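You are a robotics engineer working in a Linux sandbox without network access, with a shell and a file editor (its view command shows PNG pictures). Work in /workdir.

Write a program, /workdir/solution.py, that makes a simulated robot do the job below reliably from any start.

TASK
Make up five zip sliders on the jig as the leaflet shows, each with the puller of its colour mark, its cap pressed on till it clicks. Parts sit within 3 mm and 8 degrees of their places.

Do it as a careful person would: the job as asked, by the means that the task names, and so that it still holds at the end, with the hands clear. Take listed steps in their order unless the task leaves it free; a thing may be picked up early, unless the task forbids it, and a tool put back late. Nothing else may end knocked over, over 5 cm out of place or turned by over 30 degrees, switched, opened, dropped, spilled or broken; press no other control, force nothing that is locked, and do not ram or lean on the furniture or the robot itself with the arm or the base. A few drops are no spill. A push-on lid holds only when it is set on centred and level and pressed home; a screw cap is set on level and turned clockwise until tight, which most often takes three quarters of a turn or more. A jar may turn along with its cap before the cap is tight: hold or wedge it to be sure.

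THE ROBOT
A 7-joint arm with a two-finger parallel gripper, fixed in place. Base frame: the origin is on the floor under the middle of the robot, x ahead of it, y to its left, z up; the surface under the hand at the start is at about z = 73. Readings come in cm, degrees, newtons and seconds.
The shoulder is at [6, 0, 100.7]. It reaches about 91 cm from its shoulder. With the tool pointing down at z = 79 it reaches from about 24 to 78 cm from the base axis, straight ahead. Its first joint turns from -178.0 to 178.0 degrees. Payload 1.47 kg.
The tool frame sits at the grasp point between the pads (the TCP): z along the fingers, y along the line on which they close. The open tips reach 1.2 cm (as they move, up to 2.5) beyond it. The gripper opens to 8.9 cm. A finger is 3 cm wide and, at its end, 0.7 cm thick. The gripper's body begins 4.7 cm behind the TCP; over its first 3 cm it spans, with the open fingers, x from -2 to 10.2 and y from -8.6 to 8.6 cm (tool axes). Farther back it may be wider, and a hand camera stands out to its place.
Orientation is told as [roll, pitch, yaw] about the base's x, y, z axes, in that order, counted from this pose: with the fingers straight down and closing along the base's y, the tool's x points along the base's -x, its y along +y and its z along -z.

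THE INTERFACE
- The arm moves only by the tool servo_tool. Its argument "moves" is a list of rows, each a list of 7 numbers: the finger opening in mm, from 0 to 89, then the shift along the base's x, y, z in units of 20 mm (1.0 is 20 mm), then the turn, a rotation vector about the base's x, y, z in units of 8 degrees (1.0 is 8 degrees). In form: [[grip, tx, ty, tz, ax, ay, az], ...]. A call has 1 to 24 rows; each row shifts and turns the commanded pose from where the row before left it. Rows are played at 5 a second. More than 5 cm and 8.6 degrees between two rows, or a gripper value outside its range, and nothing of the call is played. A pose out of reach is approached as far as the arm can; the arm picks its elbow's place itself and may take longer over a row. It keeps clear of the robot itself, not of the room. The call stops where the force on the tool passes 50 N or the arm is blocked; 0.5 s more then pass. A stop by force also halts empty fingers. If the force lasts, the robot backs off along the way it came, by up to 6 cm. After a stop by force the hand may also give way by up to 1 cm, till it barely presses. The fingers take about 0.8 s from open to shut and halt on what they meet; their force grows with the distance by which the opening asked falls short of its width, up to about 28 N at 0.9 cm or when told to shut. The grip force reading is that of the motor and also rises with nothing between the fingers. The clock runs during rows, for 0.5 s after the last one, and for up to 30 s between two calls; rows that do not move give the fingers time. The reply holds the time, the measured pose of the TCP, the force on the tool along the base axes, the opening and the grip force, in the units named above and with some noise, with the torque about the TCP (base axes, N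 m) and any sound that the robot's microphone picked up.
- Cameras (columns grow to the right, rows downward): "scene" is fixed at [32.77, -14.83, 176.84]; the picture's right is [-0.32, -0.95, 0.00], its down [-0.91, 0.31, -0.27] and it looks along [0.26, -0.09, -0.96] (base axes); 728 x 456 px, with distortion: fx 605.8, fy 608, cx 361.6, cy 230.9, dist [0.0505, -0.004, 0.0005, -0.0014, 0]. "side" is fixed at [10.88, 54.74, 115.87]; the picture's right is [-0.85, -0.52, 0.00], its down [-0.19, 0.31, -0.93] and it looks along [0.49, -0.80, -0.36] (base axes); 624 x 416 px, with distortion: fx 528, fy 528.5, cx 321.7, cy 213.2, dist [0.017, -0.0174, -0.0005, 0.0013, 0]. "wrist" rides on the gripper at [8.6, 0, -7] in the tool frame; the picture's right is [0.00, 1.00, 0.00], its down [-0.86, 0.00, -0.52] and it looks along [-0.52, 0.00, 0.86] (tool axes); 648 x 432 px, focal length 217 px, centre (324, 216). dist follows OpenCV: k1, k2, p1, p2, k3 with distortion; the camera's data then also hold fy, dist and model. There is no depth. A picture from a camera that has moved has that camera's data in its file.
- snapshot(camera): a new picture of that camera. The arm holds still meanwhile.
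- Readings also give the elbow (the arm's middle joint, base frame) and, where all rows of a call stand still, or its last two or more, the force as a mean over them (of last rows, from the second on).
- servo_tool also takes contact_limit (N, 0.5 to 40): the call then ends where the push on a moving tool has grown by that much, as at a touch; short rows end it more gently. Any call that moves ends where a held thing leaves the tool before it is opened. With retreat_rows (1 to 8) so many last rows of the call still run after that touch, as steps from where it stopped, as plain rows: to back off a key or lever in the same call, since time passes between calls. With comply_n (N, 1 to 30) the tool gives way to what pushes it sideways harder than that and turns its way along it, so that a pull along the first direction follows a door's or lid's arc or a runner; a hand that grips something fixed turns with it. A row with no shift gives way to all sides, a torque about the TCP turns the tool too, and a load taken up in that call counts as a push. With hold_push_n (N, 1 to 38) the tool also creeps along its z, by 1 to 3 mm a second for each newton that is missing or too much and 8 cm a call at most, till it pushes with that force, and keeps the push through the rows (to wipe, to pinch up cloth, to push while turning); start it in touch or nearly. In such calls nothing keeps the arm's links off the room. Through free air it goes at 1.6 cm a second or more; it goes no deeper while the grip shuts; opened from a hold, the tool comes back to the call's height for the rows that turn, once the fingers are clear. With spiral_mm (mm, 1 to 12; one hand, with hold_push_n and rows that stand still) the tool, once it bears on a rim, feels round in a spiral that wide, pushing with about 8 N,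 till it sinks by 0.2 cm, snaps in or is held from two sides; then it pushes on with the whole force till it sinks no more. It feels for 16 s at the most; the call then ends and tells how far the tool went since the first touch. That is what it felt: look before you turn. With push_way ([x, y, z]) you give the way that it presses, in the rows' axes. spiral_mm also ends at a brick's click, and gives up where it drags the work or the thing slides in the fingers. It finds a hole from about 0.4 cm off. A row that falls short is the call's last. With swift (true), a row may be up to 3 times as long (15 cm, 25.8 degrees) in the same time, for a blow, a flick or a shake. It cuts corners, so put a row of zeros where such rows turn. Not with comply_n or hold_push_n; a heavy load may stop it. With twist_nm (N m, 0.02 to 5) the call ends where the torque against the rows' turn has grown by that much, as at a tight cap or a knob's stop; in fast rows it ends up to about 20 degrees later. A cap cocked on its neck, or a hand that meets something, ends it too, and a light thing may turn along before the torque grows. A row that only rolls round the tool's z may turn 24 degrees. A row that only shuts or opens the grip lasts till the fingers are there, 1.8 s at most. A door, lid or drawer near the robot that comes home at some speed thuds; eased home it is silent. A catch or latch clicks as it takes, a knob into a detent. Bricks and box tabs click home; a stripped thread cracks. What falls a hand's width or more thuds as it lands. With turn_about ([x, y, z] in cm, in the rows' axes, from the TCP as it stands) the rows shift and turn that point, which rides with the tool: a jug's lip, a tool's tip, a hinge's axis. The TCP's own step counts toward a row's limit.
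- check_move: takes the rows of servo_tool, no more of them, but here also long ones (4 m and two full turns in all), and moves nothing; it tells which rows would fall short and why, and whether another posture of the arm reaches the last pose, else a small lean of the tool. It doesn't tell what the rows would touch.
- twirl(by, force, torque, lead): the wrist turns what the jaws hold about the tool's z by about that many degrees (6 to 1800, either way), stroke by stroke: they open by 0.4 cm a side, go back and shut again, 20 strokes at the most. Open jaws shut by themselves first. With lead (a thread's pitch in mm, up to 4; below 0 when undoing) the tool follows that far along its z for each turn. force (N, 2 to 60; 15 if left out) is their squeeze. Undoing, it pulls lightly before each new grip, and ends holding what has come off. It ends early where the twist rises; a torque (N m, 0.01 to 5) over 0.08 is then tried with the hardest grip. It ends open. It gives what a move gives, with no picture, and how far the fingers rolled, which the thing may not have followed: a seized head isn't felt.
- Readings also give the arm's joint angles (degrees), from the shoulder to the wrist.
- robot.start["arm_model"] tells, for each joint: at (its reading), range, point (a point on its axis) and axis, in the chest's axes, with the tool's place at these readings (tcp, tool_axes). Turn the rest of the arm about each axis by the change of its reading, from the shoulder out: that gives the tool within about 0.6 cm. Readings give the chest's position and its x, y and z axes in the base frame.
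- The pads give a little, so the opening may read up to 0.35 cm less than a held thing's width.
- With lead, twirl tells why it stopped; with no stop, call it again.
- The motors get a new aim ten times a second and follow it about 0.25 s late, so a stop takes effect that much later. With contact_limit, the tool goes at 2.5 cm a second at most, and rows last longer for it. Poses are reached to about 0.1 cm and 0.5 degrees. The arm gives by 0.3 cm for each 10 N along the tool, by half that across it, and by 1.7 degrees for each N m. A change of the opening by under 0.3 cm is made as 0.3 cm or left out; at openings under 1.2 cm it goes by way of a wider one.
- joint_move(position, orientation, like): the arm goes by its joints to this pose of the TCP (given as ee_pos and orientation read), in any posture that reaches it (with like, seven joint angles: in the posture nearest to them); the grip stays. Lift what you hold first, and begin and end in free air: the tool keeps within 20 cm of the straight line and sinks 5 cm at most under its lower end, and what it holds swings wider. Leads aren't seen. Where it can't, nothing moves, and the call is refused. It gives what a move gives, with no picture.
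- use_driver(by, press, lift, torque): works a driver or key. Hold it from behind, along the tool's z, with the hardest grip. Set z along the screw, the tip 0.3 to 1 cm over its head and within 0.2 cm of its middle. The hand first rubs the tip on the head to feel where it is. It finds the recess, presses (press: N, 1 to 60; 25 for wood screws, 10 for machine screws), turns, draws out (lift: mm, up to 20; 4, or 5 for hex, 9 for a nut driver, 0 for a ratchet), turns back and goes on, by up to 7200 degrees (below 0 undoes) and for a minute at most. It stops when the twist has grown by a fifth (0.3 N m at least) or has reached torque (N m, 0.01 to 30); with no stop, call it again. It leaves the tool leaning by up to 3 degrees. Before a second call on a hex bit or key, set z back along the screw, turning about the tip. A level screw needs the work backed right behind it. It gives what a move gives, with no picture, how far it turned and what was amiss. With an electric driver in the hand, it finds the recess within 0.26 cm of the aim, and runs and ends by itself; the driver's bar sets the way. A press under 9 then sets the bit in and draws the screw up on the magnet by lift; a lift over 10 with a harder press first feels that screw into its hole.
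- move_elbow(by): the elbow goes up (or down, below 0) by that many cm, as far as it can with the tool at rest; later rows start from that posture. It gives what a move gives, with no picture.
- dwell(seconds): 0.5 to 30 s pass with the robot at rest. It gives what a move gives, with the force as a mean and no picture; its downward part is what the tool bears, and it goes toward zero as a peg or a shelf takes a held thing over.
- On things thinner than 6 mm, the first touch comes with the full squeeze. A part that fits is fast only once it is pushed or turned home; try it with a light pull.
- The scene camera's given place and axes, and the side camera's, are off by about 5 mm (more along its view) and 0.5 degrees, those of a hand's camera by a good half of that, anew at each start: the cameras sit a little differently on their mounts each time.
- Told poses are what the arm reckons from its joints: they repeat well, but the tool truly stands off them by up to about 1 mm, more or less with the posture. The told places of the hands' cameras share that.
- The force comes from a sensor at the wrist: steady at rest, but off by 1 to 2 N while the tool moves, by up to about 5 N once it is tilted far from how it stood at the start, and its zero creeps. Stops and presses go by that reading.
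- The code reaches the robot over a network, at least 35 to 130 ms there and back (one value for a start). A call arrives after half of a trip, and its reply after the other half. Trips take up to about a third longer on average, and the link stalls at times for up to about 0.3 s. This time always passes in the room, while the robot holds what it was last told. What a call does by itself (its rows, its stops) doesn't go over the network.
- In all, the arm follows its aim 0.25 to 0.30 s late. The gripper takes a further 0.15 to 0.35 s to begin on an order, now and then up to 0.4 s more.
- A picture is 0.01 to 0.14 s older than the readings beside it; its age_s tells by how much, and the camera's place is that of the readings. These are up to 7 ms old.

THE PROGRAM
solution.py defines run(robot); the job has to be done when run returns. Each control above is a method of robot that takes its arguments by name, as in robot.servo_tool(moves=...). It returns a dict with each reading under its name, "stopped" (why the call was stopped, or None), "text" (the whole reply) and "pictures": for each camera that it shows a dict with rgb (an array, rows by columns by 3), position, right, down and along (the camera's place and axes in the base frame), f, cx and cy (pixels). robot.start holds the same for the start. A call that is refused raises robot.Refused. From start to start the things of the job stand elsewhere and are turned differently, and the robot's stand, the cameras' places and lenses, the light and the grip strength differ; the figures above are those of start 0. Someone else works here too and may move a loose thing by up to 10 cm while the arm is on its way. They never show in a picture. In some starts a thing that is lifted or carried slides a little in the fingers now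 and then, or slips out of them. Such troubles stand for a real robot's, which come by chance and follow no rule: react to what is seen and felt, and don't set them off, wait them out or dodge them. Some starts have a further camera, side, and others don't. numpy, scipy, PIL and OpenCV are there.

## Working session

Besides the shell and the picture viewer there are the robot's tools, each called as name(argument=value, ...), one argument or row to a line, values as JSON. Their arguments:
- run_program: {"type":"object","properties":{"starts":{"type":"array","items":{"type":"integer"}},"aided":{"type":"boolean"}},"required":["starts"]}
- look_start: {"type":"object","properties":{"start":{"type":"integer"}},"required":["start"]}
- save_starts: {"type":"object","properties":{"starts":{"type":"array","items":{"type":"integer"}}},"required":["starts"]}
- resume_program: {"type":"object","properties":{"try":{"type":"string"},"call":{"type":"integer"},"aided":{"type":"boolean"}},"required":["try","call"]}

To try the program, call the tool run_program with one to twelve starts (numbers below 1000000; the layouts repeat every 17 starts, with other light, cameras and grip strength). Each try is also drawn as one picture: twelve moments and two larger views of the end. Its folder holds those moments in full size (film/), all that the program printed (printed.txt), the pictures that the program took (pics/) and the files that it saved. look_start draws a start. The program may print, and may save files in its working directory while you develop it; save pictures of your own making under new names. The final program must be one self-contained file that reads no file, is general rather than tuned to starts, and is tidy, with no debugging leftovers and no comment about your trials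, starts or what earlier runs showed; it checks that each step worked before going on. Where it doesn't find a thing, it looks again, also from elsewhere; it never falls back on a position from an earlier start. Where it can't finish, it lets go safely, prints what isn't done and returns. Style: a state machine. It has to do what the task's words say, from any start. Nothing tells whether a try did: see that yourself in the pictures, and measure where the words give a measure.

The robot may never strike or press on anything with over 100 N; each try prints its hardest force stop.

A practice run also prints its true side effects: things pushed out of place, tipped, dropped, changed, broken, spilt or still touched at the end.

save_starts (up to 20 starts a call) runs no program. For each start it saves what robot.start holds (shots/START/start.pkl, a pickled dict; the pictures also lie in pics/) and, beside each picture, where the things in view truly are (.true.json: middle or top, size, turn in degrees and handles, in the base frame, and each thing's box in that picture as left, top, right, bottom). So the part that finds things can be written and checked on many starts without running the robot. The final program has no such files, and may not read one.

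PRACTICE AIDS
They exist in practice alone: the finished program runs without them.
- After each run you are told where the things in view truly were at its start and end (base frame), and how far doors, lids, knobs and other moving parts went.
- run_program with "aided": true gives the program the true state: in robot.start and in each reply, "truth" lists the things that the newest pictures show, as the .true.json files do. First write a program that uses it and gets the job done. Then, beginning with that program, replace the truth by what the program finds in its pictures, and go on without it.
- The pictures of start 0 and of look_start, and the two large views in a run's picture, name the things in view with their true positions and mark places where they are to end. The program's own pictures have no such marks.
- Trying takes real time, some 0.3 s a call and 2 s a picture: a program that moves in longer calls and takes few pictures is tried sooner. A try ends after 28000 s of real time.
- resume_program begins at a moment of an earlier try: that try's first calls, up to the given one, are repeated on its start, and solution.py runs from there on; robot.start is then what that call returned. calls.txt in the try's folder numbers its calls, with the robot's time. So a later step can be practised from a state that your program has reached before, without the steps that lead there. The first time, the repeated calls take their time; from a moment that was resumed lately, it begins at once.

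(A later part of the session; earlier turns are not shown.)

```bash
cd /workdir; cat src/c_view.py src/d_find.py
```

```text
# ---------------------------------------------------------------- pictures

def tip_length(opening):
    """How far the finger tips reach beyond the TCP; they draw back as they open."""
    return float(np.interp(opening, [2.5, 4.0, 6.0, WIDE_OPEN], [TIP, 2.4, 2.1, 1.2]))


def hand_outline(opening):
    """Convex pieces, in the tool's frame, that cover what the camera sees of the hand."""
    tip, inner = tip_length(opening), opening / 2
    pieces = [lattice([-2.5, 2.5], [-5.5, 5.5], [-4.3, -6.0])]
    for side in (1, -1):
        pieces += [piece * (1, side, 1) for piece in (
            lattice([-PAD_HALF, PAD_HALF], [inner, inner + 0.7], [tip, tip - 1.4]),
            lattice([-PAD_HALF, PAD_HALF], [inner, inner + 1.35], [tip - 1.4, tip - 5.0]),
            np.vstack([lattice([-1.5, 1.7], [inner + 0.4, inner + 2.0], [tip - 3.3]),
                       lattice([-1.5, 1.9], [1.0, 4.0 + 0.3 * inner], [-4.0])]))]
    return pieces


class View:
    """A wrist picture, with the pose and opening of the hand as it was taken."""

    def __init__(self, picture, hand, opening, mount):
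        self.rgb = picture['rgb'].astype(np.float32)
        self.metal = np.minimum(self.rgb[..., 0], self.rgb[..., 2])
        u, _, vt = np.linalg.svd(np.array([picture[k] for k in ('right', 'down', 'along')]).T)
        self.told = pose(picture['position'], u @ vt)
        self.focal = picture['f']
        self.centre = np.array([picture['cx'], picture['cy']]) - 0.5
        self.hand, self.opening = hand, opening
        self.remount(mount)

    def remount(self, mount):
        self.frame = self.told @ mount
        self.eye = self.frame[:3, 3]
        clear = np.zeros(self.metal.shape, np.uint8)
        clear[4:-4, 4:-4] = 1
        for piece in hand_outline(self.opening):
            hull = cv2.convexHull(np.int32(self.project(carry(self.hand, piece)).round()))
            cv2.fillConvexPoly(clear, hull, 0)
        margin = 9 if self.opening > 5 else 1
        self.clear = cv2.erode(clear, np.ones((margin, margin), np.uint8)).astype(np.float32)

    def without(self, blocks):
        """The same picture with what some boxes cover left out."""
        other = copy.copy(self)
        other.clear = self.clear.copy()
        for frame, half_x, half_y in blocks:
            x, y = half_x + 0.15, half_y + 0.15
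            corners = self.project(carry(frame, lattice([-x, x], [-y, y], [0.05, -0.4])))
            cv2.fillConvexPoly(other.clear, cv2.convexHull(np.int32(corners.round())), 0)
        return other

    def project(self, points, frame=None):
        frame = self.frame if frame is None else frame
        local = (points - frame[:3, 3]) @ frame[:3, :3]
        return self.centre + self.focal * local[..., :2] / np.maximum(local[..., 2:], 0.5)

    @staticmethod
    def sample(image, pixels):
        grid = np.float32(pixels).reshape(-1, pixels.shape[-2], 2)
        values = cv2.remap(image, grid, None, cv2.INTER_LINEAR, borderMode=cv2.BORDER_REPLICATE)
        return values.reshape(pixels.shape[:-1] + image.shape[2:])

    def flatten(self, points):
        """The colours at a grid of places, and where these are in view."""
        pixels = self.project(points)
        return self.sample(self.rgb, pixels), self.sample(self.clear, pixels) > 0.99

    def expect(self, shape, place):
        """A shape's edge points in this picture: pixels, leftward normals and two weights.

        The first weight is signed, for edges with a bright side; the second is for plain edges.
        """
        points, rotation = carry(place, shape.points), place[:3, :3]
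        pixels = self.project(points)
        step = (self.project(points + 0.01 * shape.along @ rotation.T) - pixels) / 0.01
        normals = unit(step[:, ::-1] * (1, -1))
        rays = unit(points - self.eye)
        seen, bright = [], []
        for face in (shape.left @ rotation.T, shape.right @ rotation.T):
            facing = -(rays * face).sum(1)
            seen.append(np.clip(facing / 0.15, 0, 1))
            bright.append(seen[-1] * np.clip((rays[:, 2] + 2 * facing * face[:, 2]) / 0.3, 0, 1))
        size = (shape.length * np.linalg.norm(step, axis=1) * self.sample(self.clear, pixels)
                * np.linalg.norm(place[:3, 3] - self.eye) / self.focal)
        return (pixels, normals, size * shape.shiny * (bright[0] - bright[1]),
                size * shape.plain * seen[0] * (1 - 0.6 * seen[1]))

    def edges(self, shape, place, reach):
        """Search across each expected edge, by up to reach pixels, for the real one."""
        pixels, normals, shiny, plain = self.expect(shape, place)
        index = np.flatnonzero(np.maximum(abs(shiny), plain) > 0.01)
        if not len(index):
            return Edges(index, pixels[index], normals[index], *np.zeros((3, 0)))
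        pixels, normals, shiny, plain = pixels[index], normals[index], shiny[index], plain[index]
        offsets = np.arange(-reach - 1.5, reach + 1.51, 0.25)
        line = pixels[:, None] + offsets[:, None] * normals[:, None]
        sideways = (normals[:, ::-1] * (1, -1))[:, None]
        colour = sum(self.sample(self.rgb, line + k * sideways) for k in (-1, 0, 1)) / 3
        metal = np.minimum(colour[..., 0], colour[..., 2])
        rise = np.where((abs(shiny) > plain)[:, None],
                        np.sign(shiny)[:, None] * (metal[:, 6:] - metal[:, :-6]),
                        np.linalg.norm(colour[:, 6:] - colour[:, :-6], axis=2) / 1.5)
        offsets, rows = offsets[3:-3], np.arange(len(index))
        best = np.argmax(rise * np.exp(-0.5 * (offsets / reach) ** 2), 1)
        peak = np.maximum(rise[rows, best], 0)
        mass = np.maximum(rise - 0.6 * peak[:, None], 0) * (abs(offsets - offsets[best, None]) <= 1.5)
        shift = (mass * offsets).sum(1) / (mass.sum(1) + 1e-6)
        strength = peak ** 2 / (peak ** 2 + (6 + 0.06 * metal.mean(1)) ** 2)
        return Edges(index, pixels + shift[:, None] * normals, normals, shift, strength,
                     np.maximum(abs(shiny), plain))


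@dataclass
class Edges:
    index: np.ndarray
    pixels: np.ndarray
    normals: np.ndarray
    shift: np.ndarray
    strength: np.ndarray
    weight: np.ndarray


# ---------------------------------------------------------------- fitting shapes to pictures

LEVEL = (1, 1, 0, 0, 0, 10)
LEVEL_ANY_HEIGHT = (1, 1, 1, 0, 0, 10)
ANY_POSE = (1, 1, 1, 10, 10, 10)


def nudged(place, change, axes):
    """A pose shifted and turned about its own origin, along the given axes."""
    return pose(place[:3, 3] + axes @ change[:3], spin(axes @ change[3:6]) @ place[:3, :3])


def refine(shape, place, views, freedom, reaches=(4, 3, 2, 2), axes=np.eye(3), mount=None):
    """Pull a shape onto the edges in the pictures; freedom scales each shift and turn.

    Given a mount, the camera's place on the hand is fitted too, and both are returned.
    """
    scale = np.r_[freedom, (0.5, 0.5, 0.5, 0.7, 0.7, 0.7) if mount is not None else np.zeros(6)]
    free = np.flatnonzero(scale)
    state = np.zeros(12)

    def unpack(values):
        values = values * scale
        return (nudged(place, values[:6], axes),
                None if mount is None else nudged(mount, values[6:], np.eye(3)))

    def misses(values):
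        at, camera = unpack(values)
        points = carry(at, shape.points)
        return np.concatenate([
            ((view.project(points[e.index], None if camera is None else view.told @ camera)
              - e.pixels) * e.normals).sum(1) for view, e in zip(views, found)])

    for reach in reaches:
        found = [view.edges(shape, unpack(state)[0], reach) for view in views]
        weight = 8 * np.concatenate([e.weight * e.strength for e in found])
        miss = misses(state)
        slope = np.stack([(misses(state + 1e-3 * np.eye(12)[k]) - miss) / 1e-3 for k in free], 1)
        step = np.zeros(len(free))
        for _ in range(4):
            trust = weight / (1 + ((miss + slope @ step) / (0.3 * reach)) ** 2)
            step = -np.linalg.solve(slope.T * trust @ slope + np.eye(len(free)),
                                    slope.T * trust @ miss + state[free])
        state[free] += step
        if mount is not None:
            for view in views:
                view.remount(unpack(state)[1])
    return unpack(state)[0] if mount is None else unpack(state)


def support(shape, place, views):
    """How much of a shape's edge length the pictures show, and how much they should."""
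    found = [view.edges(shape, place, 2) for view in views]
    shown = sum((e.weight * e.strength / (1 + (e.shift / 1.2) ** 2)).sum() for e in found)
    return shown / len(views), sum(e.weight.sum() for e in found) / len(views) + 1e-6


def match(shape, place, views):
    shown, expected = support(shape, place, views)
    return shown / expected


# ---------------------------------------------------------------- finding things

def plan_grid(frame, half_x, half_y, scale):
    """Places on a frame's xy plane, scale to the cm: rows run along x and columns along y."""
    xs, ys = (np.arange(-half, half, 1 / scale) for half in (half_x, half_y))
    return carry(frame, lattice(xs, ys, [0])).reshape(len(xs), len(ys), 3)


def disc(diameter):
    size = int(diameter) | 1
    return cv2.getStructuringElement(cv2.MORPH_ELLIPSE, (size, size))


def chroma(rgb):
    """Colour without brightness: red against green, and yellow against blue."""
    red, green, blue = np.moveaxis(np.log(rgb + 12), -1, 0)
    return np.stack([(red - green) * 0.87, (red + green) / 2 - blue], -1)


def woodiness(rgb):
    return np.clip(np.log((rgb[..., 0] + 12) / (rgb[..., 2] + 12)) / 0.4, 0, 1)


def blobs(mask, least):
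    count, labels, stats, _ = cv2.connectedComponentsWithStats(np.uint8(mask))
    return [labels == k for k in range(1, count) if stats[k, cv2.CC_STAT_AREA] >= least]


def long_axis(points):
    """The frame of the smallest rectangle round some places, with x along its longer side."""
    (x, y), (a, b), degrees = cv2.minAreaRect(np.float32(points[:, :2]))
    return pose((x, y, points[0, 2]), turn('z', degrees + (90 if b > a else 0))), max(a, b), min(a, b)


def find_jig(view):
    """The jig, as a grey plate amid wood that has the marks and tongues; None if not seen."""
    scale = 3
    grid = plan_grid(pose((58, 0, TABLE_Z + BOARD_HEIGHT + PLATE_HEIGHT)), 42, 66, scale)
    rgb, seen = view.flatten(grid)
    wood = np.float32(np.where(seen, woodiness(rgb), 0.5))
    patch, guesses = plan_grid(pose(), 19, 19, scale), []
    for yaw in range(-90, 90, 3):
        beyond = (abs(patch @ turn('z', yaw))[..., :2] - PLATE_HALF).max(-1)
        plate, rim = beyond < 0, (beyond >= 0) & (beyond < 3)
        _, score, _, (column, row) = cv2.minMaxLoc(
            cv2.filter2D(wood, -1, np.float32(rim / rim.sum() - plate / plate.sum())))
        guesses.append((score, yaw, row, column))
    _, yaw, row, column = max(guesses)
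    fits = [refine(JIG, pose(grid[row, column], turn('z', yaw + half_turn)), [view],
                   LEVEL_ANY_HEIGHT, (6, 5, 4, 3, 2, 2)) for half_turn in (0, 180)]
    best = max(fits, key=lambda fit: match(JIG, fit, [view]))
    return best if match(JIG, best, [view]) > 0.45 else None


def find_board(views, jig):
    grid = plan_grid(jig @ pose((0, 0, -PLATE_HEIGHT)), 26, 60, 3)
    flat = [view.flatten(grid) for view in views]
    wood = sum(woodiness(rgb) * seen for rgb, seen in flat) > 0.6 * sum(seen for _, seen in flat)
    wood = cv2.morphologyEx(np.uint8(wood), cv2.MORPH_OPEN, np.ones((7, 7), np.uint8))
    near_jig = np.linalg.norm(grid - jig[:3, 3], axis=-1) < 20
    frame = long_axis(grid[max(blobs(wood, 1), key=lambda blob: (blob & near_jig).sum())])[0]
    frame = frame @ pose(rotation=turn('z', 90 if frame[:3, 1] @ jig[:3, 0] > 0 else -90))
    return refine(BOARD, frame, views, LEVEL, (8, 6, 4, 3, 2))


def find_leaflet(view, board):
    """The middle of the leaflet's lower edge, with x pointing away from the board, or None."""
    grid = plan_grid(board @ pose((24, 0, LEAFLET_FOOT - BOARD_HEIGHT)), 11, 45, 4)
    rgb, seen = view.flatten(grid)
    metal = np.minimum(rgb[..., 0], rgb[..., 2])
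    paper = np.uint8(seen & (metal > 1.45 * np.median(metal[2:8][seen[2:8]])))
    paper = cv2.morphologyEx(paper, cv2.MORPH_CLOSE, disc(3))
    sheets = blobs(cv2.morphologyEx(paper, cv2.MORPH_OPEN, np.ones((9, 15), np.uint8)), 1500)
    if not sheets:
        return None
    sheet = max(sheets, key=np.sum)
    columns = np.flatnonzero(sheet.any(0))
    front = grid[sheet.argmax(0)[columns], columns]
    front = front[abs((front - np.median(front, 0)) @ board[:3, 0]) < 2.5]
    dx, dy, x, y = cv2.fitLine(np.float32(front[:, :2]), cv2.DIST_L1, 0, 0.01, 0.01).ravel()
    inward = np.array([dy, -dx, 0]) * np.sign(np.array([dy, -dx]) @ board[:2, 0])
    front = front[abs((front - (x, y, 0)) @ inward) < 0.5]
    guess = pose((front[0] + front[-1]) / 2, turn('z', heading(inward)))
    return refine(LEAFLET, guess, [view], LEVEL, (8, 6, 4, 3, 2))
```

```bash
cd /workdir; cat src/e_bench.py
```

```text
@dataclass
class Bench:
    """Where the fixtures stand, and so how high the ground is at any place."""
    jig: np.ndarray
    board: np.ndarray
    leaflet: np.ndarray
    fitted: list = field(default_factory=lambda: [{} for _ in STATION_Y])

    def station(self, number):
        return self.jig @ pose((0, STATION_Y[number], 0))

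    def missing(self):
        """The parts still to be fitted, as (kind, station), in the leaflet's order."""
        return [(kind, k) for kind in KINDS for k, parts in enumerate(self.fitted) if kind not in parts]

    def tongue_in(self, fit):
        """The number of the station whose tongue is inside a slider, or None."""
        for number, parts in enumerate(self.fitted):
            place = inverse(self.station(number)) @ fit.place
            if (fit.kind == 'slider' and not parts and fit.upright and abs(heading(place[:3, 0])) < 25
                    and TONGUE_TIP - HALF['slider'][0] < place[0, 3] < 0 and abs(place[1, 3]) < 0.7):
                return number
        return None

    def marks(self):
        return self.jig @ pose((MARK_X[0], 0, 0)), MARK_X[1] - MARK_X[0], PLATE_HALF[1]

    def fitted_blocks(self, number, kinds=KINDS):
        """The boxes round the parts on a station, whose poses are kept in the station's frame."""
        return [(self.station(number) @ place @ pose((0, 0, HEIGHT[kind])), *HALF[kind])
                for kind, place in self.fitted[number].items() if kind in kinds]

    def assemblies(self):
        return [block for k in range(len(STATION_Y)) for block in self.fitted_blocks(k)]

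    def lugs(self):
        return [(self.station(k) @ parts['slider'] @ pose((0, 0, LUG_TOP)), 1.0, 0.25)
                for k, parts in enumerate(self.fitted) if 'slider' in parts]

    def blocks(self):
        """Boxes as (frame on the top face, half length, half width)."""
        bar = self.jig @ pose(((BAR_FRONT + BAR_REAR) / 2, 0, BAR_HEIGHT))
        tongue = pose(((BAR_FRONT + TONGUE_TIP) / 2, 0, TONGUE_HEIGHT))
        return ([(self.board, *BOARD_HALF), (self.jig, *PLATE_HALF),
                 (bar, (BAR_REAR - BAR_FRONT) / 2, PLATE_HALF[1])]
                + [(self.station(k) @ tongue, (BAR_FRONT - TONGUE_TIP) / 2, TONGUE_HALF)
                   for k in range(len(STATION_Y))]
                + [(self.board @ pose((x, RAIL_Y, RAIL_HEIGHT)), *RAIL_HALF) for x in RAIL_X])

    def height(self, points, margin=0.0, extra=()):
        points = np.asarray(points, float)
        top = np.full(points.shape[:-1], self.board[2, 3] - BOARD_HEIGHT)
        local = carry(inverse(self.leaflet), points)
        behind = local[..., 0] + margin
        top = np.where((behind > 0) & (abs(local[..., 1]) < LEAFLET_HALF + 0.3 + margin),
                       top + LEAFLET_FOOT + 0.1 + LEAFLET_SLOPE * np.minimum(behind, 16), top)
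        plan = points[..., :2].reshape(-1, 2)
        middle, spread = (plan.min(0) + plan.max(0)) / 2, np.linalg.norm(np.ptp(plan, axis=0)) / 2
        for block in [*self.blocks(), *extra]:
            if within(block, middle, spread + margin):
                top = np.where(within(block, points, margin), np.maximum(top, block[0][2, 3]), top)
        return top


def within(block, points, margin=0.0):
    frame, half_x, half_y = block
    local = (points[..., :2] - frame[:2, 3]) @ frame[:2, :2]
    return (abs(local[..., 0]) < half_x + margin) & (abs(local[..., 1]) < half_y + margin)


def ground_picture(view, bench, region, scale):
    """A region as seen from above: its places, their colours, and where the ground is in view."""
    grid = plan_grid(*region, scale)
    grid[..., 2] = np.minimum(bench.height(grid), bench.jig[2, 3] + BAR_HEIGHT)
    rgb, seen = view.flatten(grid)
    behind, beside, _ = np.moveaxis(carry(inverse(bench.leaflet), grid), -1, 0)
    seen &= (behind < -0.5) | (abs(beside) > 40 + 1.5 * behind)
    return grid, cv2.GaussianBlur(rgb, (0, 0), 0.8), seen


def ground_colours(bench, grid, colour, seen):
    """The usual colours of the board and of the mat, as far as they are in view."""
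    board, plate = (within(block, grid) for block in bench.blocks()[:2])
    return [np.median(colour[side], 0) for side in (seen & board & ~plate, seen & ~board)
            if side.sum() > 500]


def spots(view, grid, mask, scale, areas):
    """The patches of a mask as (place, area), taken to stand a little above the ground."""
    mask = cv2.morphologyEx(np.uint8(mask), cv2.MORPH_OPEN, disc(3))
    found = []
    for blob in blobs(cv2.morphologyEx(mask, cv2.MORPH_CLOSE, disc(5)), areas[0] * scale ** 2):
        place = grid[blob].mean(0)
        place += (view.eye - place) * 0.9 / (view.eye[2] - place[2])
        if blob.sum() < areas[1] * scale ** 2:
            found.append((place, blob.sum() / scale ** 2))
    return found


def metal_spots(view, bench, region, ignore):
    """Patches of bare metal on the mat, the board or the jig."""
    scale = 8
    grid, rgb, seen = ground_picture(view, bench, region, scale)
    _, plate, bar, *tongues = bench.blocks()[:3 + len(STATION_Y)]
    for block in [*tongues, *bench.assemblies(), *ignore]:
        seen &= ~within(block, grid, 0.7)
    shine, colour = np.log(np.minimum(rgb[..., 0], rgb[..., 2]) + 12), chroma(rgb)
    behind_bar = within(bar, grid + (view.eye - grid) * (bar[0][2, 3] - grid[..., 2:])
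                        / (view.eye[2] - grid[..., 2:]), 0.4)
    metal = seen & ~within(plate, grid, 0.7) & ~behind_bar
    for usual in ground_colours(bench, grid, colour, seen):
        metal &= colour @ usual < 0.62 * usual @ usual
    metal &= cv2.morphologyEx(shine, cv2.MORPH_TOPHAT, disc(3.6 * scale)) > 0.2
    for face in (within(plate, grid, -0.3) & ~within(bar, grid, 0.7), within(bar, grid, -0.3)):
        plain = face & seen & ~within(bench.marks(), grid, 0.3)
        floor = cv2.erode(np.where(plain, shine, 9).astype(np.float32), disc(3.2 * scale))
        floor = cv2.dilate(np.where(plain, floor, 0).astype(np.float32), disc(3.6 * scale))
        metal |= face & seen & (floor > 0) & (shine > floor + 0.35)
    return spots(view, grid, metal, scale, (0.45, 20))


def colour_of(points, views):
    """The colour at some places, from the view in which glare washes it out least."""
    seen = [view.flatten(points[None]) for view in views]
    return max((np.median(chroma(rgb[clear]), 0) for rgb, clear in seen if clear.mean() > 0.5),
               key=np.linalg.norm, default=np.zeros(2))


def mark_colours(views, bench):
    patch = lattice(np.mean(MARK_X) + np.linspace(-0.3, 0.3, 3), np.linspace(-1, 1, 5), [0])
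    return np.array([colour_of(carry(bench.station(k), patch), views) for k in range(len(STATION_Y))])


def likest(colour, marks):
    """Which mark a colour is most like, by hue."""
    return np.argmax(unit(colour * (2.5, 1)) @ unit(marks * (2.5, 1)).T, -1)


def puller_spots(view, bench, region, marks, number):
    """Patches of one mark's colour, other than the mark itself."""
    scale = 6
    grid, rgb, seen = ground_picture(view, bench, region, scale)
    colour = chroma(rgb)
    mask = seen & (likest(colour, marks) == number) & (rgb.max(2) > 30)
    mask &= ~within((bench.station(number) @ pose((np.mean(MARK_X), 0, 0)), 0.9, 1.9), grid)
    for usual in [np.zeros(2), *ground_colours(bench, grid, colour, seen)]:
        gap = marks[number] - usual
        mask &= (colour - usual) @ gap > 0.4 * gap @ gap
    return spots(view, grid, mask, scale, (2.0, 18))


# ---------------------------------------------------------------- a close look at a part

@dataclass
class Fit:
    kind: str
    place: np.ndarray
    flat: bool
    merit: float
    match: float

    @property
    def middle(self):
        return carry(self.place, (0, 0, HEIGHT[self.kind] / 2))

    @property
    def upright(self):
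        return self.flat and self.place[2, 2] > 0.9

    def block(self):
        points = carry(self.place, BODIES[self.kind])
        frame, length, width = long_axis(points)
        frame[2, 3] = points[:, 2].max()
        return frame, length / 2, width / 2


WAYS_TO_LIE = {'slider': [(np.eye(3), 360)],
               'puller': [(np.eye(3), 360)],
               'cap': [(np.eye(3), 180), (turn('x', 180), 180), (turn('y', 90), 90)]}


def resting(kind, rotation, middle, ground):
    """The pose of a part with its middle over a place and its lowest point on the ground."""
    points = BODIES[kind] @ rotation.T
    return pose((*(middle[:2] - (points.min(0) + points.max(0))[:2] / 2), ground - points[:, 2].min()),
                rotation)


def stances(kind, near, bench):
    """How a part may rest near a place, as (lean, height of the ground, freedom of the fit)."""
    ring = np.array([turn('z', a)[:, 0] for a in range(0, 360, 15)])
    around = np.concatenate([near + share * ring * (3.0 if kind == 'puller' else 1.9)
                             for share in (0.5, 1.0)])
    ground = np.minimum(bench.height(around), bench.jig[2, 3] + BAR_HEIGHT)
    levels = np.unique(ground.round(2))
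    found = [(np.eye(3), level, LEVEL) for level in levels]
    if len(levels) > 1:
        hinge = unit(np.cross((ground - ground.mean()) @ (around - near), UP))
        found += [(spin(hinge * tilt), levels[0], ANY_POSE)
                  for tilt in ((10, 20) if kind == 'puller' else (16, 30, 44))]
    return found


def slopes(view, kind):
    """Which way the picture brightens at each pixel, scaled to under one."""
    image = np.log(view.metal + 12) if kind != 'puller' else -np.linalg.norm(chroma(view.rgb), axis=2)
    slope = np.stack(np.gradient(cv2.GaussianBlur(image, (0, 0), 1.6))[::-1], -1)
    return slope / (np.linalg.norm(slope, axis=2, keepdims=True) + 0.05)


def locate(kind, near, views, bench):
    """The pose of a part near a place: a coarse search of ways to rest, the best then refined."""
    shape = SHAPES[kind]
    shifts = lattice(*[np.arange(-0.6, 0.61, 0.15)] * 2, [0])
    images = [(view, slopes(view, kind), view.project(near + shifts) - view.project(near))
              for view in views]

    def best_shift(guess):
        score = np.zeros(len(shifts))
        for view, slope, move in images:
            pixels, normals, shiny, plain = view.expect(shape, guess)
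            weight = plain if kind == 'puller' else shiny
            lit = abs(weight) > 0.02
            if lit.any():
                rise = (view.sample(slope, pixels[lit] + move[:, None]) * normals[lit]).sum(2)
                score += (abs(rise) if kind == 'puller' else rise) @ weight[lit] - 0.2 * abs(weight).sum()
        return score.max(), pose(shifts[score.argmax()]) @ guess

    guesses = []
    for (lying, span), (lean, level, freedom) in itertools.product(WAYS_TO_LIE[kind],
                                                                   stances(kind, near, bench)):
        turns = [best_shift(resting(kind, lean @ turn('z', yaw) @ lying, near, level))
                 for yaw in range(0, span, 6 if kind == 'puller' else 12)]
        turns.sort(key=lambda guess: -guess[0])
        guesses += [(score, guess, freedom) for score, guess in turns[:4 if kind == 'puller' else 2]]
    least = max(guess[0] for guess in guesses)
    fits = []
    for score, guess, freedom in guesses:
        if score >= least - 0.5 * abs(least):
            place = refine(shape, guess, views, freedom)
            shown, expected = support(shape, place, views)
            flat = freedom != ANY_POSE
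            fits.append(Fit(kind, place, flat, shown - 0.4 * expected + 0.7 * flat, shown / expected))
    return max(fits, key=lambda fit: fit.merit)


def hollowness(place, side, views):
    """How much darker the upper half of a cap's side wall is than the lower: high if it is open."""
    outward = place[:3, 1] * side
    view = max(views, key=lambda view: unit(view.eye - place[:3, 3]) @ outward)
    wall = lattice(np.linspace(0.15, 0.8, 14), [HALF['cap'][1] * side], np.linspace(-0.7, 0.7, 12))
    rgb, _ = view.flatten(carry(place, wall[:, ::-1]).reshape(14, 12, 3))
    light = np.log(rgb.mean((1, 2)) + 8)
    return (np.maximum.accumulate(light) - light).max()
```

```bash
cd /workdir; cat src/f_plan.py src/g_hand.py
```

```text
# ---------------------------------------------------------------- planning for the hand

def attitude(frame):
    """A tool's facing, kept within half a turn of the arm's bearing, and its lean as a vector."""
    lean = unit(np.cross(-UP, frame[:3, 2])) * angle(-UP, frame[:3, 2])
    ahead = bearing(frame[:3, 3])
    return ahead + wrap(heading(spin(-lean) @ frame[:3, 0]) - ahead), lean


def path(start, end, step):
    """Poses along a straight line, turning the way that the wrist can."""
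    (facing_a, lean_a), (facing_b, lean_b) = attitude(start), attitude(end)
    shift = end[:3, 3] - start[:3, 3]
    sweep = abs(facing_b - facing_a) + np.linalg.norm(lean_b - lean_a)
    count = max(1, math.ceil(max(np.linalg.norm(shift) / step, sweep / 8.2)))
    return [pose(start[:3, 3] + shift * share, spin(lean_a + (lean_b - lean_a) * share)
                 @ hand_down(facing_a + (facing_b - facing_a) * share))
            for share in np.linspace(0, 1, count + 1)]


def raised(frame, by):
    return pose((0, 0, by)) @ frame


def reachable(frame):
    way = frame[:3, 2]
    reach = frame[:3, 3] - WRIST_BEHIND * way - SHOULDER
    reach = reach - WRIST_ASIDE * unit(reach - way * (reach @ way))
    return (22 < np.linalg.norm(reach) < ARM_REACH
            and abs(attitude(frame)[0] - bearing(frame[:3, 3])) < WRIST_TURN)


def finger_points(opening):
    tip, inner = tip_length(opening), opening / 2
    across = np.linspace(-PAD_HALF, PAD_HALF, 7)
    finger = np.vstack([lattice(across, inner + np.array([0, 0.35, 0.7]), [tip]),
                        lattice(across[::3], [inner, inner + 0.7], [tip - 0.6]),
                        lattice(across[::3], [inner + 1.35], [tip - 1.4])])
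    return np.vstack([finger, finger * (1, -1, 1)])


def hand_points(opening):
    """Points on the outside of the fingers, knuckles, body, camera and wrist."""
    knuckle = max(5.3, opening / 2 + 4.2)
    return np.vstack([finger_points(opening),
                      lattice([-1.6, 1.6], np.array([-1, 1]) * (opening / 2 + 2.2), [-1.0]),
                      lattice([-2.5, 0, 2.5], np.linspace(-knuckle, knuckle, 9), [-3.7]),
                      lattice([6, 8.5, 11], [-2.5, 0, 2.5], [-4.8, -9]),
                      lattice([-5.5], np.linspace(-3, 3, 5), [-8, -10, -12]),
                      lattice([-5, 0, 5], [-5, 0, 5], [-12, -16, -20, -25])])


def clearance(points, bench, obstacles, margin=0.4):
    """How far points stay above the bench and the parts on it."""
    extra = [*bench.assemblies(), *bench.lugs(), *obstacles]
    return (points[..., 2] - bench.height(points, margin, extra)).min(-1)


def route(start, goal, points, bench, obstacles):
    """The ends of the lowest way across, over two poses, on which the hand's points stay clear."""
    level = min(start[2, 3], goal[2, 3])
    while True:
        ends = [raised(frame, max(0, level - frame[2, 3])) for frame in (start, goal)]
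        swept = np.concatenate([carry(frame, points) for frame in path(*ends, 1.0)])
        lack = HEADROOM - clearance(swept, bench, obstacles, 0.9)
        if lack <= 0:
            return ends
        level += max(lack, 0.3)


def viewpoint(target, offset, facing, pitch, bench, obstacles):
    """A clear pose in reach with the camera at about an offset, along the facing, from a target."""
    outward = turn('z', bearing(target))[:, 1]
    for lean, share in ((0, 1), (8, 1), (8, 0.8), (16, 0.8), (16, 0.6), (24, 0.6), (24, 0.3)):
        rotation = spin(-lean * outward) @ hand_down(facing, pitch)
        eye = target + turn('z', facing) @ np.multiply(offset, (share, share, 1))
        frame = pose(eye - rotation @ CAMERA, rotation)
        room = clearance(carry(frame, hand_points(WIDE_OPEN)), bench, obstacles, 0.9)
        frame = raised(frame, max(0, HEADROOM + 0.1 - room))
        if reachable(frame):
            break
    return frame


@dataclass(eq=False)
class Grip:
    """A way to take a part: the part's axis along which the pads close, and what they bear on."""
    axis: int
    width: float
    section: np.ndarray
    deepest: float
    cost: float = 0.0

    def face(self, side):
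        return self.section + np.eye(3)[self.axis] * side * self.width / 2


BY_LUGS = Grip(1, 0.48, lattice(np.add.outer(LUG_X, [-0.15, 0.15]).ravel(), [0],
                                np.linspace(1.15, 1.65, 6)), 0.3)
BY_WAIST = Grip(1, 2.5, lattice([-0.8, -0.56, -0.32], [0], np.linspace(0.1, 0.9, 7)), 0.35, 0.3)
BY_LENGTH = Grip(0, 3.2, lattice([0], [-0.3, 0, 0.3], np.linspace(0.1, 0.9, 7)), 0.35, 0.6)
BY_EDGES = Grip(1, 1.6, lattice(np.linspace(-1.2, 1.2, 5), [0], np.linspace(0.1, 0.37, 5)), 0.17)
BY_SIDES = Grip(1, 1.0, lattice(np.linspace(-1, 1, 5), [0], np.linspace(0.1, 0.7, 7)), 0.22)
BY_ENDS = Grip(0, 2.44, lattice([0], [-0.3, 0, 0.3], np.linspace(0.1, 0.8, 8)), 0.35, 0.3)
GRIPS = {'slider': [BY_LUGS, BY_WAIST, BY_LENGTH], 'puller': [BY_EDGES], 'cap': [BY_SIDES, BY_ENDS]}


@dataclass
class Grasp:
    grip: Grip
    frame: np.ndarray
    opening: float

    @property
    def before(self):
        return self.frame @ pose((0, 0, -2.2))


def grasp_along(fit, grip, rotation, room, slides, bench, obstacles):
    """The best place for the hand at one attitude, as (cost, grasp); None if there is none."""
    middle = carry(fit.place, grip.section.mean(0))
    faces = [carry(fit.place, grip.face(side)) for side in (1, -1)]
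    bulk = np.vstack(faces) if grip is BY_LUGS else carry(fit.place, BODIES[fit.kind])
    opening = max(2 * abs((bulk - middle) @ rotation[:, 1]).max() + room, 1.3)
    offsets = lattice(slides, [0], grip.deepest - np.arange(0, 0.55, 0.05))
    places = middle + (offsets - (0, 0, TIP)) @ rotation.T
    points = places[:, None] + np.vstack([finger_points(grip.width), finger_points(opening)]) @ rotation.T
    free = clearance(points, bench, obstacles, room / 8) > 0.055
    if grip is BY_LUGS:
        local = carry(inverse(fit.place), points)
        over = (abs(local[..., :2]) < np.add(HALF['slider'], 0.2)).all(-1)
        free &= ~(over & (local[..., 2] < HEIGHT['slider'] + 0.09)).any(1)
    share = np.ones(len(places))
    for face in faces:
        local = (face - places[:, None]) @ rotation
        on_pad = (abs(local[..., 0]) < PAD_HALF - 0.05) & (local[..., 2] < TIP - 0.1)
        share = np.minimum(share, on_pad.mean(1))
    costs = 3 * (1 - share) + 0.25 * abs(offsets[:, 0]) + 0.3 * (grip.deepest - offsets[:, 2])
    costs[~free | (share < 0.25)] = np.inf
    body = hand_points(opening)[len(finger_points(opening)):]
    for k in np.argsort(costs)[:min(4, np.isfinite(costs).sum())]:
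        grasp = Grasp(grip, pose(places[k], rotation), opening)
        if all(reachable(frame) and clearance(carry(frame, body), bench, obstacles) > 0.5
               and clearance(carry(frame, finger_points(opening)), bench, obstacles, room / 8) > 0
               for frame in (grasp.frame, grasp.before)):
            return costs[k], grasp
    return None


def best_grasp(fit, options, bench, obstacles):
    """The cheapest of (cost, grip, rotation, room between the pads, slides along them)."""
    best, least = None, np.inf
    for cost, grip, rotation, room, slides in sorted(options, key=lambda option: option[0]):
        if cost < least and reachable(pose(fit.middle - (TIP + 1) * rotation[:, 2], rotation)):
            found = grasp_along(fit, grip, rotation, room, slides, bench, obstacles)
            if found and cost + found[0] < least:
                least, best = cost + found[0], found[1]
    return best


def fitting_grasp(fit, bench, obstacles):
    """A level grasp of an upright part, from which it can go straight onto the jig."""
    facing = heading(fit.place[:3, 0])
    facings = [facing, facing + 180] if fit.kind == 'cap' else [facing]
    options = [(abs(wrap(f - bearing(fit.middle))) / 300 + 0.5 / room, GRIPS[fit.kind][0], hand_down(f),
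                room, [0, -0.3, 0.3]) for f in facings for room in (1.2, 0.8)]
    return best_grasp(fit, options, bench, obstacles)


def moving_grasp(fit, bench, obstacles, shunned):
    """Any grasp good enough to carry a part to a clear place, unlike the shunned ones if it can be."""

    def options(pitches, skews, twists, rooms, slides):
        for grip, sense in itertools.product(GRIPS[fit.kind], (1, -1)):
            closing = fit.place[:3, grip.axis] * sense
            if abs(closing[2]) > 0.7:
                continue
            facing = heading(np.cross(UP, closing))
            square = hand_down(facing) @ turn('x', -math.degrees(math.asin(closing[2])))
            turns = lattice(skews, pitches, twists)
            for (skew, _, twist), rotation in zip(turns, square @ turn('XYZ', turns)):
                way = rotation[:, 2]
                askew = 90 - abs(90 - angle(way, fit.place[:3, 2]))
                cost = ((skew / 16) ** 2 + (twist / 16) ** 2 + (askew / 40) ** 2 + (angle(way, -UP) / 45) ** 2
                        + abs(wrap(facing - bearing(fit.middle))) / 300 + grip.cost
                        + sum(2 * (old.grip is grip) + (angle(old.frame[:3, 2], way) < 6) for old in shunned))
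                yield from ((cost + 0.6 / room, grip, rotation, room, slides) for room in rooms)

    coarse = options(range(-24, 41, 8), range(-30, 31, 10), range(-24, 25, 12), (1.2, 0.7),
                     np.linspace(-1.5, 1.5, 9))
    fine = options(range(-24, 41, 4), (0,), range(-36, 37, 2), (0.5,), np.linspace(-1.5, 1.5, 31))
    return best_grasp(fit, coarse, bench, obstacles) or best_grasp(fit, fine, bench, obstacles)


def rolling_grasp(fit, opening_way, bench, obstacles):
    """A grasp at the pads' rear corner; pitching the hand then turns the cap's opening downward."""
    standing = abs(fit.place[2, 0]) > 0.7
    across = fit.place[:3, 2 if standing else 1]
    sides = [across, -across] if abs(opening_way[2]) > 0.7 else [opening_way]
    options = [(abs(wrap(heading(-side) - bearing(fit.middle))) / 300, BY_SIDES if standing else BY_ENDS,
                hand_down(heading(-side), -4), 1.2, [1.0]) for side in sides]
    return best_grasp(fit, options, bench, obstacles)


def clear_places(near, bench, obstacles):
    """Level places with room all round and in easy reach, the nearest first."""
    places = plan_grid(bench.board, BOARD_HALF[0] + 10, BOARD_HALF[1] + 8, 0.5).reshape(-1, 3)
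    reach = np.linalg.norm(places[:, :2] - SHOULDER[:2], axis=1)
    places = places[(reach > 38) & (reach < 60)]
    around = places[:, None] + lattice(*[np.linspace(-4.5, 4.5, 10)] * 2, [0])
    ground = bench.height(around, 0.2, [*bench.assemblies(), *obstacles])
    places[:, 2] = ground.max(1)
    level = (np.ptp(ground, axis=1) < 0.05) & (places[:, 2] < bench.board[2, 3] + 0.05)
    return sorted(places[level], key=lambda place: apart(place, near))


def putting_pose(held, rolling, near, bench, obstacles):
    """The pose in which the hand sets a held part down at a clear place, flat or rolled over."""
    part = carry(held.offset, BODIES[held.kind])
    fingers = finger_points(held.grasp.grip.width)
    up = max((side * held.offset[:3, k] for k in range(3) for side in (1, -1)
              if k != held.grasp.grip.axis), key=lambda way: way @ held.grasp.frame[2, :3])
    level = math.degrees(math.atan2(up[0], -up[2]))

    def fall(pitch):
        heights = [(points @ hand_down(0, pitch)[2]).min() for points in (part, fingers)]
        return max(heights[0] - heights[1], 0) + abs(pitch - level) / 60

    pitch = ROLL_PITCH if rolling else min(np.clip(np.arange(-24, 25, 4) + level, -25, 45), key=fall)
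    for place in clear_places(near, bench, obstacles):
        ahead = bearing(place)

        def awkward(facing):
            off = wrap(heading(hand_down(facing, pitch) @ held.offset[:3, 0]) - ahead)
            return (facing - ahead) ** 2 + 1.2 * (wrap(2 * off) / 2 if held.kind == 'cap' else off) ** 2

        facings = ahead + (np.array([-90, 90]) if rolling else np.arange(-100, 101, 10))
        for facing in sorted(facings, key=awkward)[:2]:
            rotation = hand_down(facing, pitch)
            lowest = (np.vstack([part, fingers]) @ rotation[2]).min()
            middle = rotation @ part.mean(0)
            frame = pose(place - (middle[0], middle[1], lowest), rotation)
            body = hand_points(held.grasp.opening)[len(fingers):]
            if reachable(frame) and clearance(carry(frame, body), bench, obstacles) > 0.5:
                return frame
    return None


# ---------------------------------------------------------------- the hand

class Setback(Exception):
    """A step did not work out."""


@dataclass
class Held:
    """A part in the fingers: its pose in the tool's frame and the opening that it keeps."""
    kind: str
    grasp: Grasp
    offset: np.ndarray
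    width: float


class Hand:
    """The arm, the gripper and the wrist camera, with what they last reported."""

    STILL = np.zeros(6)

    def __init__(self, robot):
        self.robot = robot
        self.mount = np.eye(4)
        self.aim = WIDE_OPEN
        self.held = None
        self.snapped = False
        self.note(robot.start)
        self.commanded = self.frame

    def note(self, reply):
        self.frame = pose(reply['ee_pos'], turn('xyz', reply['orientation']) @ hand_down(180))
        self.opening = reply['opening']
        self.snapped |= any(sound in str(reply.get('heard')) for sound in ('snap', 'click'))
        return reply['stopped']

    def play(self, rows, **options):
        """Play rows of a shift and a turn; tells whether a touch that was asked for ended them."""
        for first in range(0, len(rows), 24):
            moves = [[10.0 * self.aim, *(row / (2, 2, 2, 8, 8, 8)).tolist()]
                     for row in rows[first:first + 24]]
            stopped = self.note(self.robot.servo_tool(moves=moves, **options))
            if self.held and self.opening < 0.5 * self.held.width:
                kind, self.held, self.commanded = self.held.kind, None, self.frame
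                raise Setback(f'the {kind} slipped out of the fingers')
            if stopped and options:
                return True
            if stopped:
                self.commanded = self.frame
                raise Setback(stopped)
        return False

    def move(self, goal, step=4.0, rest=0, **options):
        start, self.commanded = self.commanded, goal
        frames = path(start, goal, step)
        rows = [np.r_[b[:3, 3] - a[:3, 3],
                      Rotation.from_matrix(b[:3, :3] @ a[:3, :3].T).as_rotvec(degrees=True)]
                for a, b in zip(frames, frames[1:])]
        touched = self.play(rows + [self.STILL] * rest, **options)
        if touched:
            way = unit(goal[:3, 3] - start[:3, 3])
            self.commanded = pose(way * (way @ (self.frame - goal)[:3, 3])) @ goal
        return touched

    def go(self, goal, tolerance=0.3):
        """Go straight to a pose and correct what is left; the arm's own scatter only by half."""
        for attempt in range(4):
            miss = distance(self.frame, goal)
            if miss < tolerance and distance(self.commanded, goal) < 0.2:
                return
            if attempt:
                frames = path(self.commanded, self.frame, miss / 4)
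                self.commanded = frames[-1 if miss > 0.25 else len(frames) // 2]
            self.move(goal, rest=1)
        if distance(self.frame, goal) > 0.5:
            raise Setback('a pose is out of reach')

    def feel(self, goal, step, force):
        """Creep toward a pose; tells whether something was met on the way."""
        return self.move(goal, step, contact_limit=force)

    def jaws(self, opening):
        self.aim = min(opening, WIDE_OPEN)
        if abs(self.opening - self.aim) > 0.12:
            self.play([self.STILL] * 2)

    def take(self, kind, grasp, place):
        """Shut the fingers on a part that lies at a pose, and reckon how it then sits in them."""
        self.jaws(0.0)
        if not 0.6 * grasp.grip.width < self.opening < grasp.opening - 0.15:
            raise Setback(f'the fingers did not shut on the {kind}')
        offset = inverse(self.frame) @ place
        middle = carry(offset, grasp.grip.section.mean(0)) * (1, 0, 1)
        closing = offset[:3, grasp.grip.axis]
        rotation = align(closing * np.sign(closing[1]), (0, 1, 0)) @ offset[:3, :3]
        if kind == 'cap' and rotation[0, 0] < -0.9:
            rotation = rotation @ turn('z', 180)
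        offset = pose(middle - rotation @ grasp.grip.section.mean(0), rotation)
        self.held = Held(kind, grasp, offset, self.opening)

    def release(self, opening):
        self.held = None
        self.jaws(opening)

    def press(self, force):
        """Push along the tool; tells whether something snapped."""
        self.snapped = False
        self.play([self.STILL] * 12, hold_push_n=force)
        self.commanded = raised(self.commanded, self.frame[2, 3] - self.commanded[2, 3])
        return self.snapped

    def points(self, opening):
        """The outside of the hand, as it is and at another opening, and of what it holds."""
        points = [hand_points(self.opening), hand_points(opening)]
        if self.held:
            points.append(carry(self.held.offset, BODIES[self.held.kind][::5]))
        return np.vstack(points)

    def unfold(self, place):
        """Bring the arm into its working posture: elbow up and the camera outward."""
        ahead = bearing(place)
        self.note(self.robot.joint_move(position=list(place), orientation=[0, 0, 180],
                                        like=[ahead, 0, 0, 105, 0, 70, ahead]))
        self.commanded = self.frame

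    def look(self):
        picture = self.robot.snapshot(camera='wrist')['pictures']['wrist']
        return View(picture, self.frame, self.opening, self.mount)
```

```bash
cd /workdir; sed -n 1,300p src/h_job.py
```

```text
# ---------------------------------------------------------------- the job

class State(enum.Enum):
    FIND_BENCH = enum.auto()
    CALIBRATE = enum.auto()
    SURVEY = enum.auto()
    CHOOSE = enum.auto()
    LOCATE = enum.auto()
    PICK_UP = enum.auto()
    SET_DOWN = enum.auto()
    REGRIP = enum.auto()
    SLIDE_ON = enum.auto()
    LAY_ON = enum.auto()
    CAP_ON = enum.auto()
    PRESS = enum.auto()
    CHECK = enum.auto()
    PUSH_HOME = enum.auto()
    STRAIGHTEN = enum.auto()
    RECOVER = enum.auto()
    FINISH = enum.auto()


@dataclass(eq=False)
class Loose:
    """A part that lies about. A puller has the number of its station."""
    kind: str
    place: np.ndarray
    number: int = None
    areas: list = field(default_factory=list)
    fit: Fit = None
    tries: int = 0
    shunned: list = field(default_factory=list)

    def block(self):
        if self.fit:
            return self.fit.block()
        return raised(pose(self.place), 1.3 if self.kind == 'slider' else 0.5), *[max(HALF[self.kind])] * 2


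class Job:
    """A state machine: each state is a method of the same name that returns the next state."""

    MOST_STEPS, MOST_SURVEYS, MOST_TRIES, MOST_CORRECTIONS = 500, 8, 10, 5

    def __init__(self, robot):
        self.hand = Hand(robot)
        self.bench = self.first_view = self.marks = None
        self.loose = []
        self.part = self.grasp = self.number = None
        self.after_pick_up, self.rolling = None, False
        self.surveys = 0
        self.corrections = [0] * len(STATION_Y)
        self.uninspected = list(range(len(STATION_Y)))
        self.faults = {}

    def run(self):
        state = State.FIND_BENCH
        for _ in range(self.MOST_STEPS):
            try:
                state = getattr(self, state.name.lower())()
            except (Setback, self.hand.robot.Refused) as setback:
                print(f'{state.name}: {setback}')
                state = State.FINISH if state is State.RECOVER else State.RECOVER
            if state is State.FINISH:
                break
        self.finish()

    # -------- moving and looking

    @property
    def station(self):
        return self.bench.station(self.number)

    @property
    def fitted(self):
        return self.bench.fitted[self.number]

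    def obstacles(self, but=None):
        return [part.block() for part in self.loose if part is not but]

    def travel(self, goal, opening=0.0):
        """Go to a pose over whatever is on the way; an empty hand opens as told meanwhile."""
        hand = self.hand
        opening = hand.opening if hand.held else opening
        over_start, over_goal = route(hand.frame, goal, hand.points(opening), self.bench, self.obstacles())
        hand.go(over_start)
        if not hand.held:
            hand.aim = opening
        hand.go(over_goal, 0.4)
        if not hand.held:
            hand.jaws(opening)
        hand.go(goal)

    def look_at(self, target, offset, facing, pitch=0.0):
        self.travel(viewpoint(target, offset, facing, pitch, self.bench, self.obstacles()), WIDE_OPEN)
        return self.hand.look()

    def touch_down(self, goal, doubt):
        """Lower the hand onto something, expected at a pose; tells how much higher it was met."""
        self.travel(raised(goal, doubt), self.hand.aim)
        self.hand.go(raised(goal, doubt), 0.1)
        if not self.hand.feel(raised(goal, -doubt), 0.1, 2.0):
            raise Setback('nothing was met on the way down')
        return self.hand.frame[2, 3] - goal[2, 3]

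    def hand_for(self, place):
        """The pose of the hand that brings the held part to a pose."""
        return place @ inverse(self.hand.held.offset)

    def track_jig(self, view):
        """Fit the jig anew, since it lies loose; tells whether it is still about where it was."""
        bare = [view.without(self.bench.assemblies())]
        jig = refine(JIG, self.bench.jig, bare, LEVEL, (5, 4, 3, 2, 2))
        if match(JIG, jig, bare) < 0.4:
            return False
        self.bench.jig = jig
        return True

    # -------- finding the bench and the parts

    def find_bench(self):
        hand = self.hand
        hand.unfold((45, -5, 102))
        rotation = hand_down(0, 28)
        for eye in ((58, -5, 112), (58, 18, 112), (58, -28, 112), (50, -5, 118)):
            hand.go(pose(eye - rotation @ CAMERA, rotation))
            self.first_view = hand.look()
            jig = find_jig(self.first_view)
            if jig is not None:
                board = find_board([self.first_view], jig)
                leaflet = find_leaflet(self.first_view, board)
                if leaflet is not None:
                    self.bench = Bench(jig, board, leaflet)
                    return State.CALIBRATE
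        print('The jig and its leaflet were not found.')
        return State.FINISH

    def calibrate(self):
        """Take the jig's height by touch, then fit the jig and the camera's mount together."""
        hand, bench = self.hand, self.bench
        facing = heading(bench.jig[:3, 0])
        views = [self.look_at(bench.jig[:3, 3], (3, 0, 17.3), facing)]
        bench.jig = refine(JIG, bench.jig, views, LEVEL_ANY_HEIGHT, (14, 10, 8, 6, 4))
        litter = [place for place, _ in metal_spots(views[0], bench, (bench.jig, 8, 16), [])]
        spot = max((carry(bench.jig, (STAGE_X + 0.6, y, 0)) for y in (0, 5, -5, 10, -10)),
                   key=lambda spot: min([4.0] + [apart(spot, place) for place in litter]))
        hand.aim = 1.3
        self.touch_down(pose(spot + TIP * UP, hand_down(facing)), 1.8)
        rise = hand.frame[2, 3] - TIP - bench.jig[2, 3]
        bench.jig, bench.board, bench.leaflet = (raised(frame, rise) for frame in
                                                 (bench.jig, bench.board, bench.leaflet))
        bench.jig = refine(JIG, bench.jig, views, LEVEL, (14, 10, 8, 6, 4))
        views += [self.look_at(bench.jig[:3, 3], offset, facing + by) for offset, by in
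                  (((2, 0, 11.3), 0), ((5, -0.8, 12.3), -70), ((5, 0.8, 12.3), 70))]
        bench.jig, hand.mount = refine(JIG, bench.jig, views, LEVEL, (14, 12, 10, 8, 6, 4, 3, 2, 2),
                                       mount=hand.mount)
        wide = self.wide_views()
        bench.jig, hand.mount = refine(JIG, bench.jig, views + wide, LEVEL, (5, 4, 3, 2, 2),
                                       mount=hand.mount)
        if match(JIG, bench.jig, views) < 0.5:
            raise Setback('the jig does not fit its pictures')
        self.first_view.remount(hand.mount)
        bench.board = find_board([self.first_view, *wide], bench.jig)
        leaflet = find_leaflet(self.first_view, bench.board)
        if leaflet is None:
            raise Setback('the leaflet is lost from view')
        bench.leaflet = leaflet
        self.marks = mark_colours(wide + views[:1], bench)
        self.take_stock(wide)
        return State.CHOOSE

    def wide_views(self):
        """Pictures of the whole board and its surroundings, from other places each time."""
        board = self.bench.board
        shift = 4 * turn('z', 137 * self.surveys)[:, 0] * (self.surveys > 0)
        self.surveys += 1
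        return [self.look_at(carry(board, shift + (x, y, 0)), (0, 0, 24), heading(board[:3, 0]), 20)
                for x, y in ((-9, 0), (-9, -25), (4, -25), (4, 0), (4, 28), (-9, 28))]

    def take_stock(self, views):
        self.loose = []
        region = (self.bench.board, BOARD_HALF[0] + 14, BOARD_HALF[1] + 14)
        for number, parts in enumerate(self.bench.fitted):
            if 'puller' not in parts:
                for view in views:
                    self.note_spots(puller_spots(view, self.bench, region, self.marks, number), number)
                likely = sorted((part for part in self.loose if part.number == number),
                                key=lambda part: sum(part.areas))
                self.loose = [part for part in self.loose if part not in likely[:-1]]
        for view in views:
            self.note_spots(metal_spots(view, self.bench, region, self.puller_blocks()))

    def puller_blocks(self):
        return [part.block() for part in self.loose if part.kind == 'puller']

    def note_spots(self, found, number=None):
        """Enter spots in the list of loose parts; returns the parts that they belong to."""
        seen = []
        for place, area in found:
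            known = [part for part in self.loose if part.number == number
                     and apart(part.place, place) < (1.8 if number is None else 3.0)]
            part = min(known, key=lambda part: apart(part.place, place), default=None)
            if part is None:
                part = Loose('puller', place, number)
                self.loose.append(part)
            part.areas.append(area)
            if not part.fit or apart(part.place, place) > 1.0:
                part.place, part.fit = place, None
                if number is None:
                    part.kind = 'slider' if np.median(part.areas) > 5.5 else 'cap'
            seen.append(part)
        return seen

    def survey(self):
        if self.surveys >= self.MOST_SURVEYS:
            return State.FINISH
        views = self.wide_views()
        if not self.track_jig(views[3]):
            jig = find_jig(views[3])
            if jig is None:
                return State.SURVEY
            jig[2, 3] = self.bench.jig[2, 3]
            self.bench.jig = refine(JIG, jig, views, LEVEL, (8, 6, 4, 3, 2, 2))
        self.take_stock(views)
        return State.CHOOSE

    def choose(self):
        """Pick the next part: first what lies on the jig, then what the leaflet's step needs."""
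        missing = self.bench.missing()
        if not missing:
            if not self.uninspected:
                return State.FINISH
            self.number = self.uninspected.pop()
            return State.CHECK
        parts = [part for part in self.loose if part.tries < self.MOST_TRIES]
        parts = ([part for part in parts if self.in_the_way(part)]
                 or [part for part in parts if part.kind == missing[0][0]]
                 or [part for part in parts if missing[0][0] != 'puller' != part.kind and not part.fit])
        if not parts:
            return State.SURVEY
        self.part = min(parts, key=lambda part: (part.tries // 2, len(part.areas) < 2,
                                                 apart(part.place, self.hand.frame[:3, 3])))
        return State.LOCATE

    def in_the_way(self, part):
        return within((self.bench.jig, *PLATE_HALF), part.place, 0.8)

    def locate(self):
        """Look at the chosen part from above and from both sides, and plan how to take it."""
        part, bench = self.part, self.bench
        part.tries += 1
        ground = np.r_[part.place[:2], min(bench.height(part.place), bench.jig[2, 3])]
        views = [self.look_at(ground, (-1, 0, 12), bearing(ground))]
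        region = (pose(ground), 13, 13)
        found = (puller_spots(views[0], bench, region, self.marks, part.number) if part.kind == 'puller'
                 else metal_spots(views[0], bench, region, self.puller_blocks()))
        if part not in self.note_spots(found, part.number) or not self.identify(part, views):
            self.loose.remove(part)
            return State.CHOOSE
        wanted = part.kind == bench.missing()[0][0]
        if not wanted and not self.in_the_way(part):
            return State.CHOOSE
        facing = bearing(ground)
        if part.kind == 'cap':
            facing += wrap(2 * (heading(part.fit.place[:3, 0]) - facing)) / 2
        ground[:2] = part.place[:2]
        views += [self.look_at(ground, (2.5, side * (6.5 if part.kind == 'cap' else 5), 12), facing)
                  for side in (1, -1)]
        if not self.identify(part, views) or part.fit.match < 0.55:
            raise Setback(f'a {part.kind} was not seen well')
        for other in [other for other in self.loose if other is not part and not other.fit]:
            if apart(other.place, part.place) < 5.5 and not self.identify(other, views):
                self.loose.remove(other)
        number = bench.tongue_in(part.fit)
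        if number is not None:
            self.loose.remove(part)
            self.number = number
            self.fitted['slider'] = inverse(self.station) @ part.fit.place
            return State.CHECK
        return self.plan_grasp(views, wanted)

    def identify(self, part, views):
        """Fit a loose part's shape to close pictures; tells whether it is a part at all."""
        kinds = ['puller'] if part.kind == 'puller' else ['slider', 'cap']
        fit = max((locate(kind, part.place, views, self.bench) for kind in kinds), key=lambda fit: fit.merit)
        if fit.match < 0.42 or fit.merit < 0.5:
            return False
        if part.kind == 'puller':
            top = lattice(np.linspace(-0.8, 1.3, 5), [-0.4, 0, 0.4], [HEIGHT['puller']])
            if likest(colour_of(carry(fit.place, top), views), self.marks) != part.number:
                return False
        part.kind, part.place, part.fit = fit.kind, fit.middle, fit
        return True

    def plan_grasp(self, views, wanted):
        """A part that lies flat and free goes to the jig; any other is first laid so."""
        part, fit = self.part, self.part.fit
        setting = (self.bench, self.obstacles(but=part))
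        opening_way = -fit.place[:3, 2]
        if fit.kind == 'cap' and fit.upright:
```

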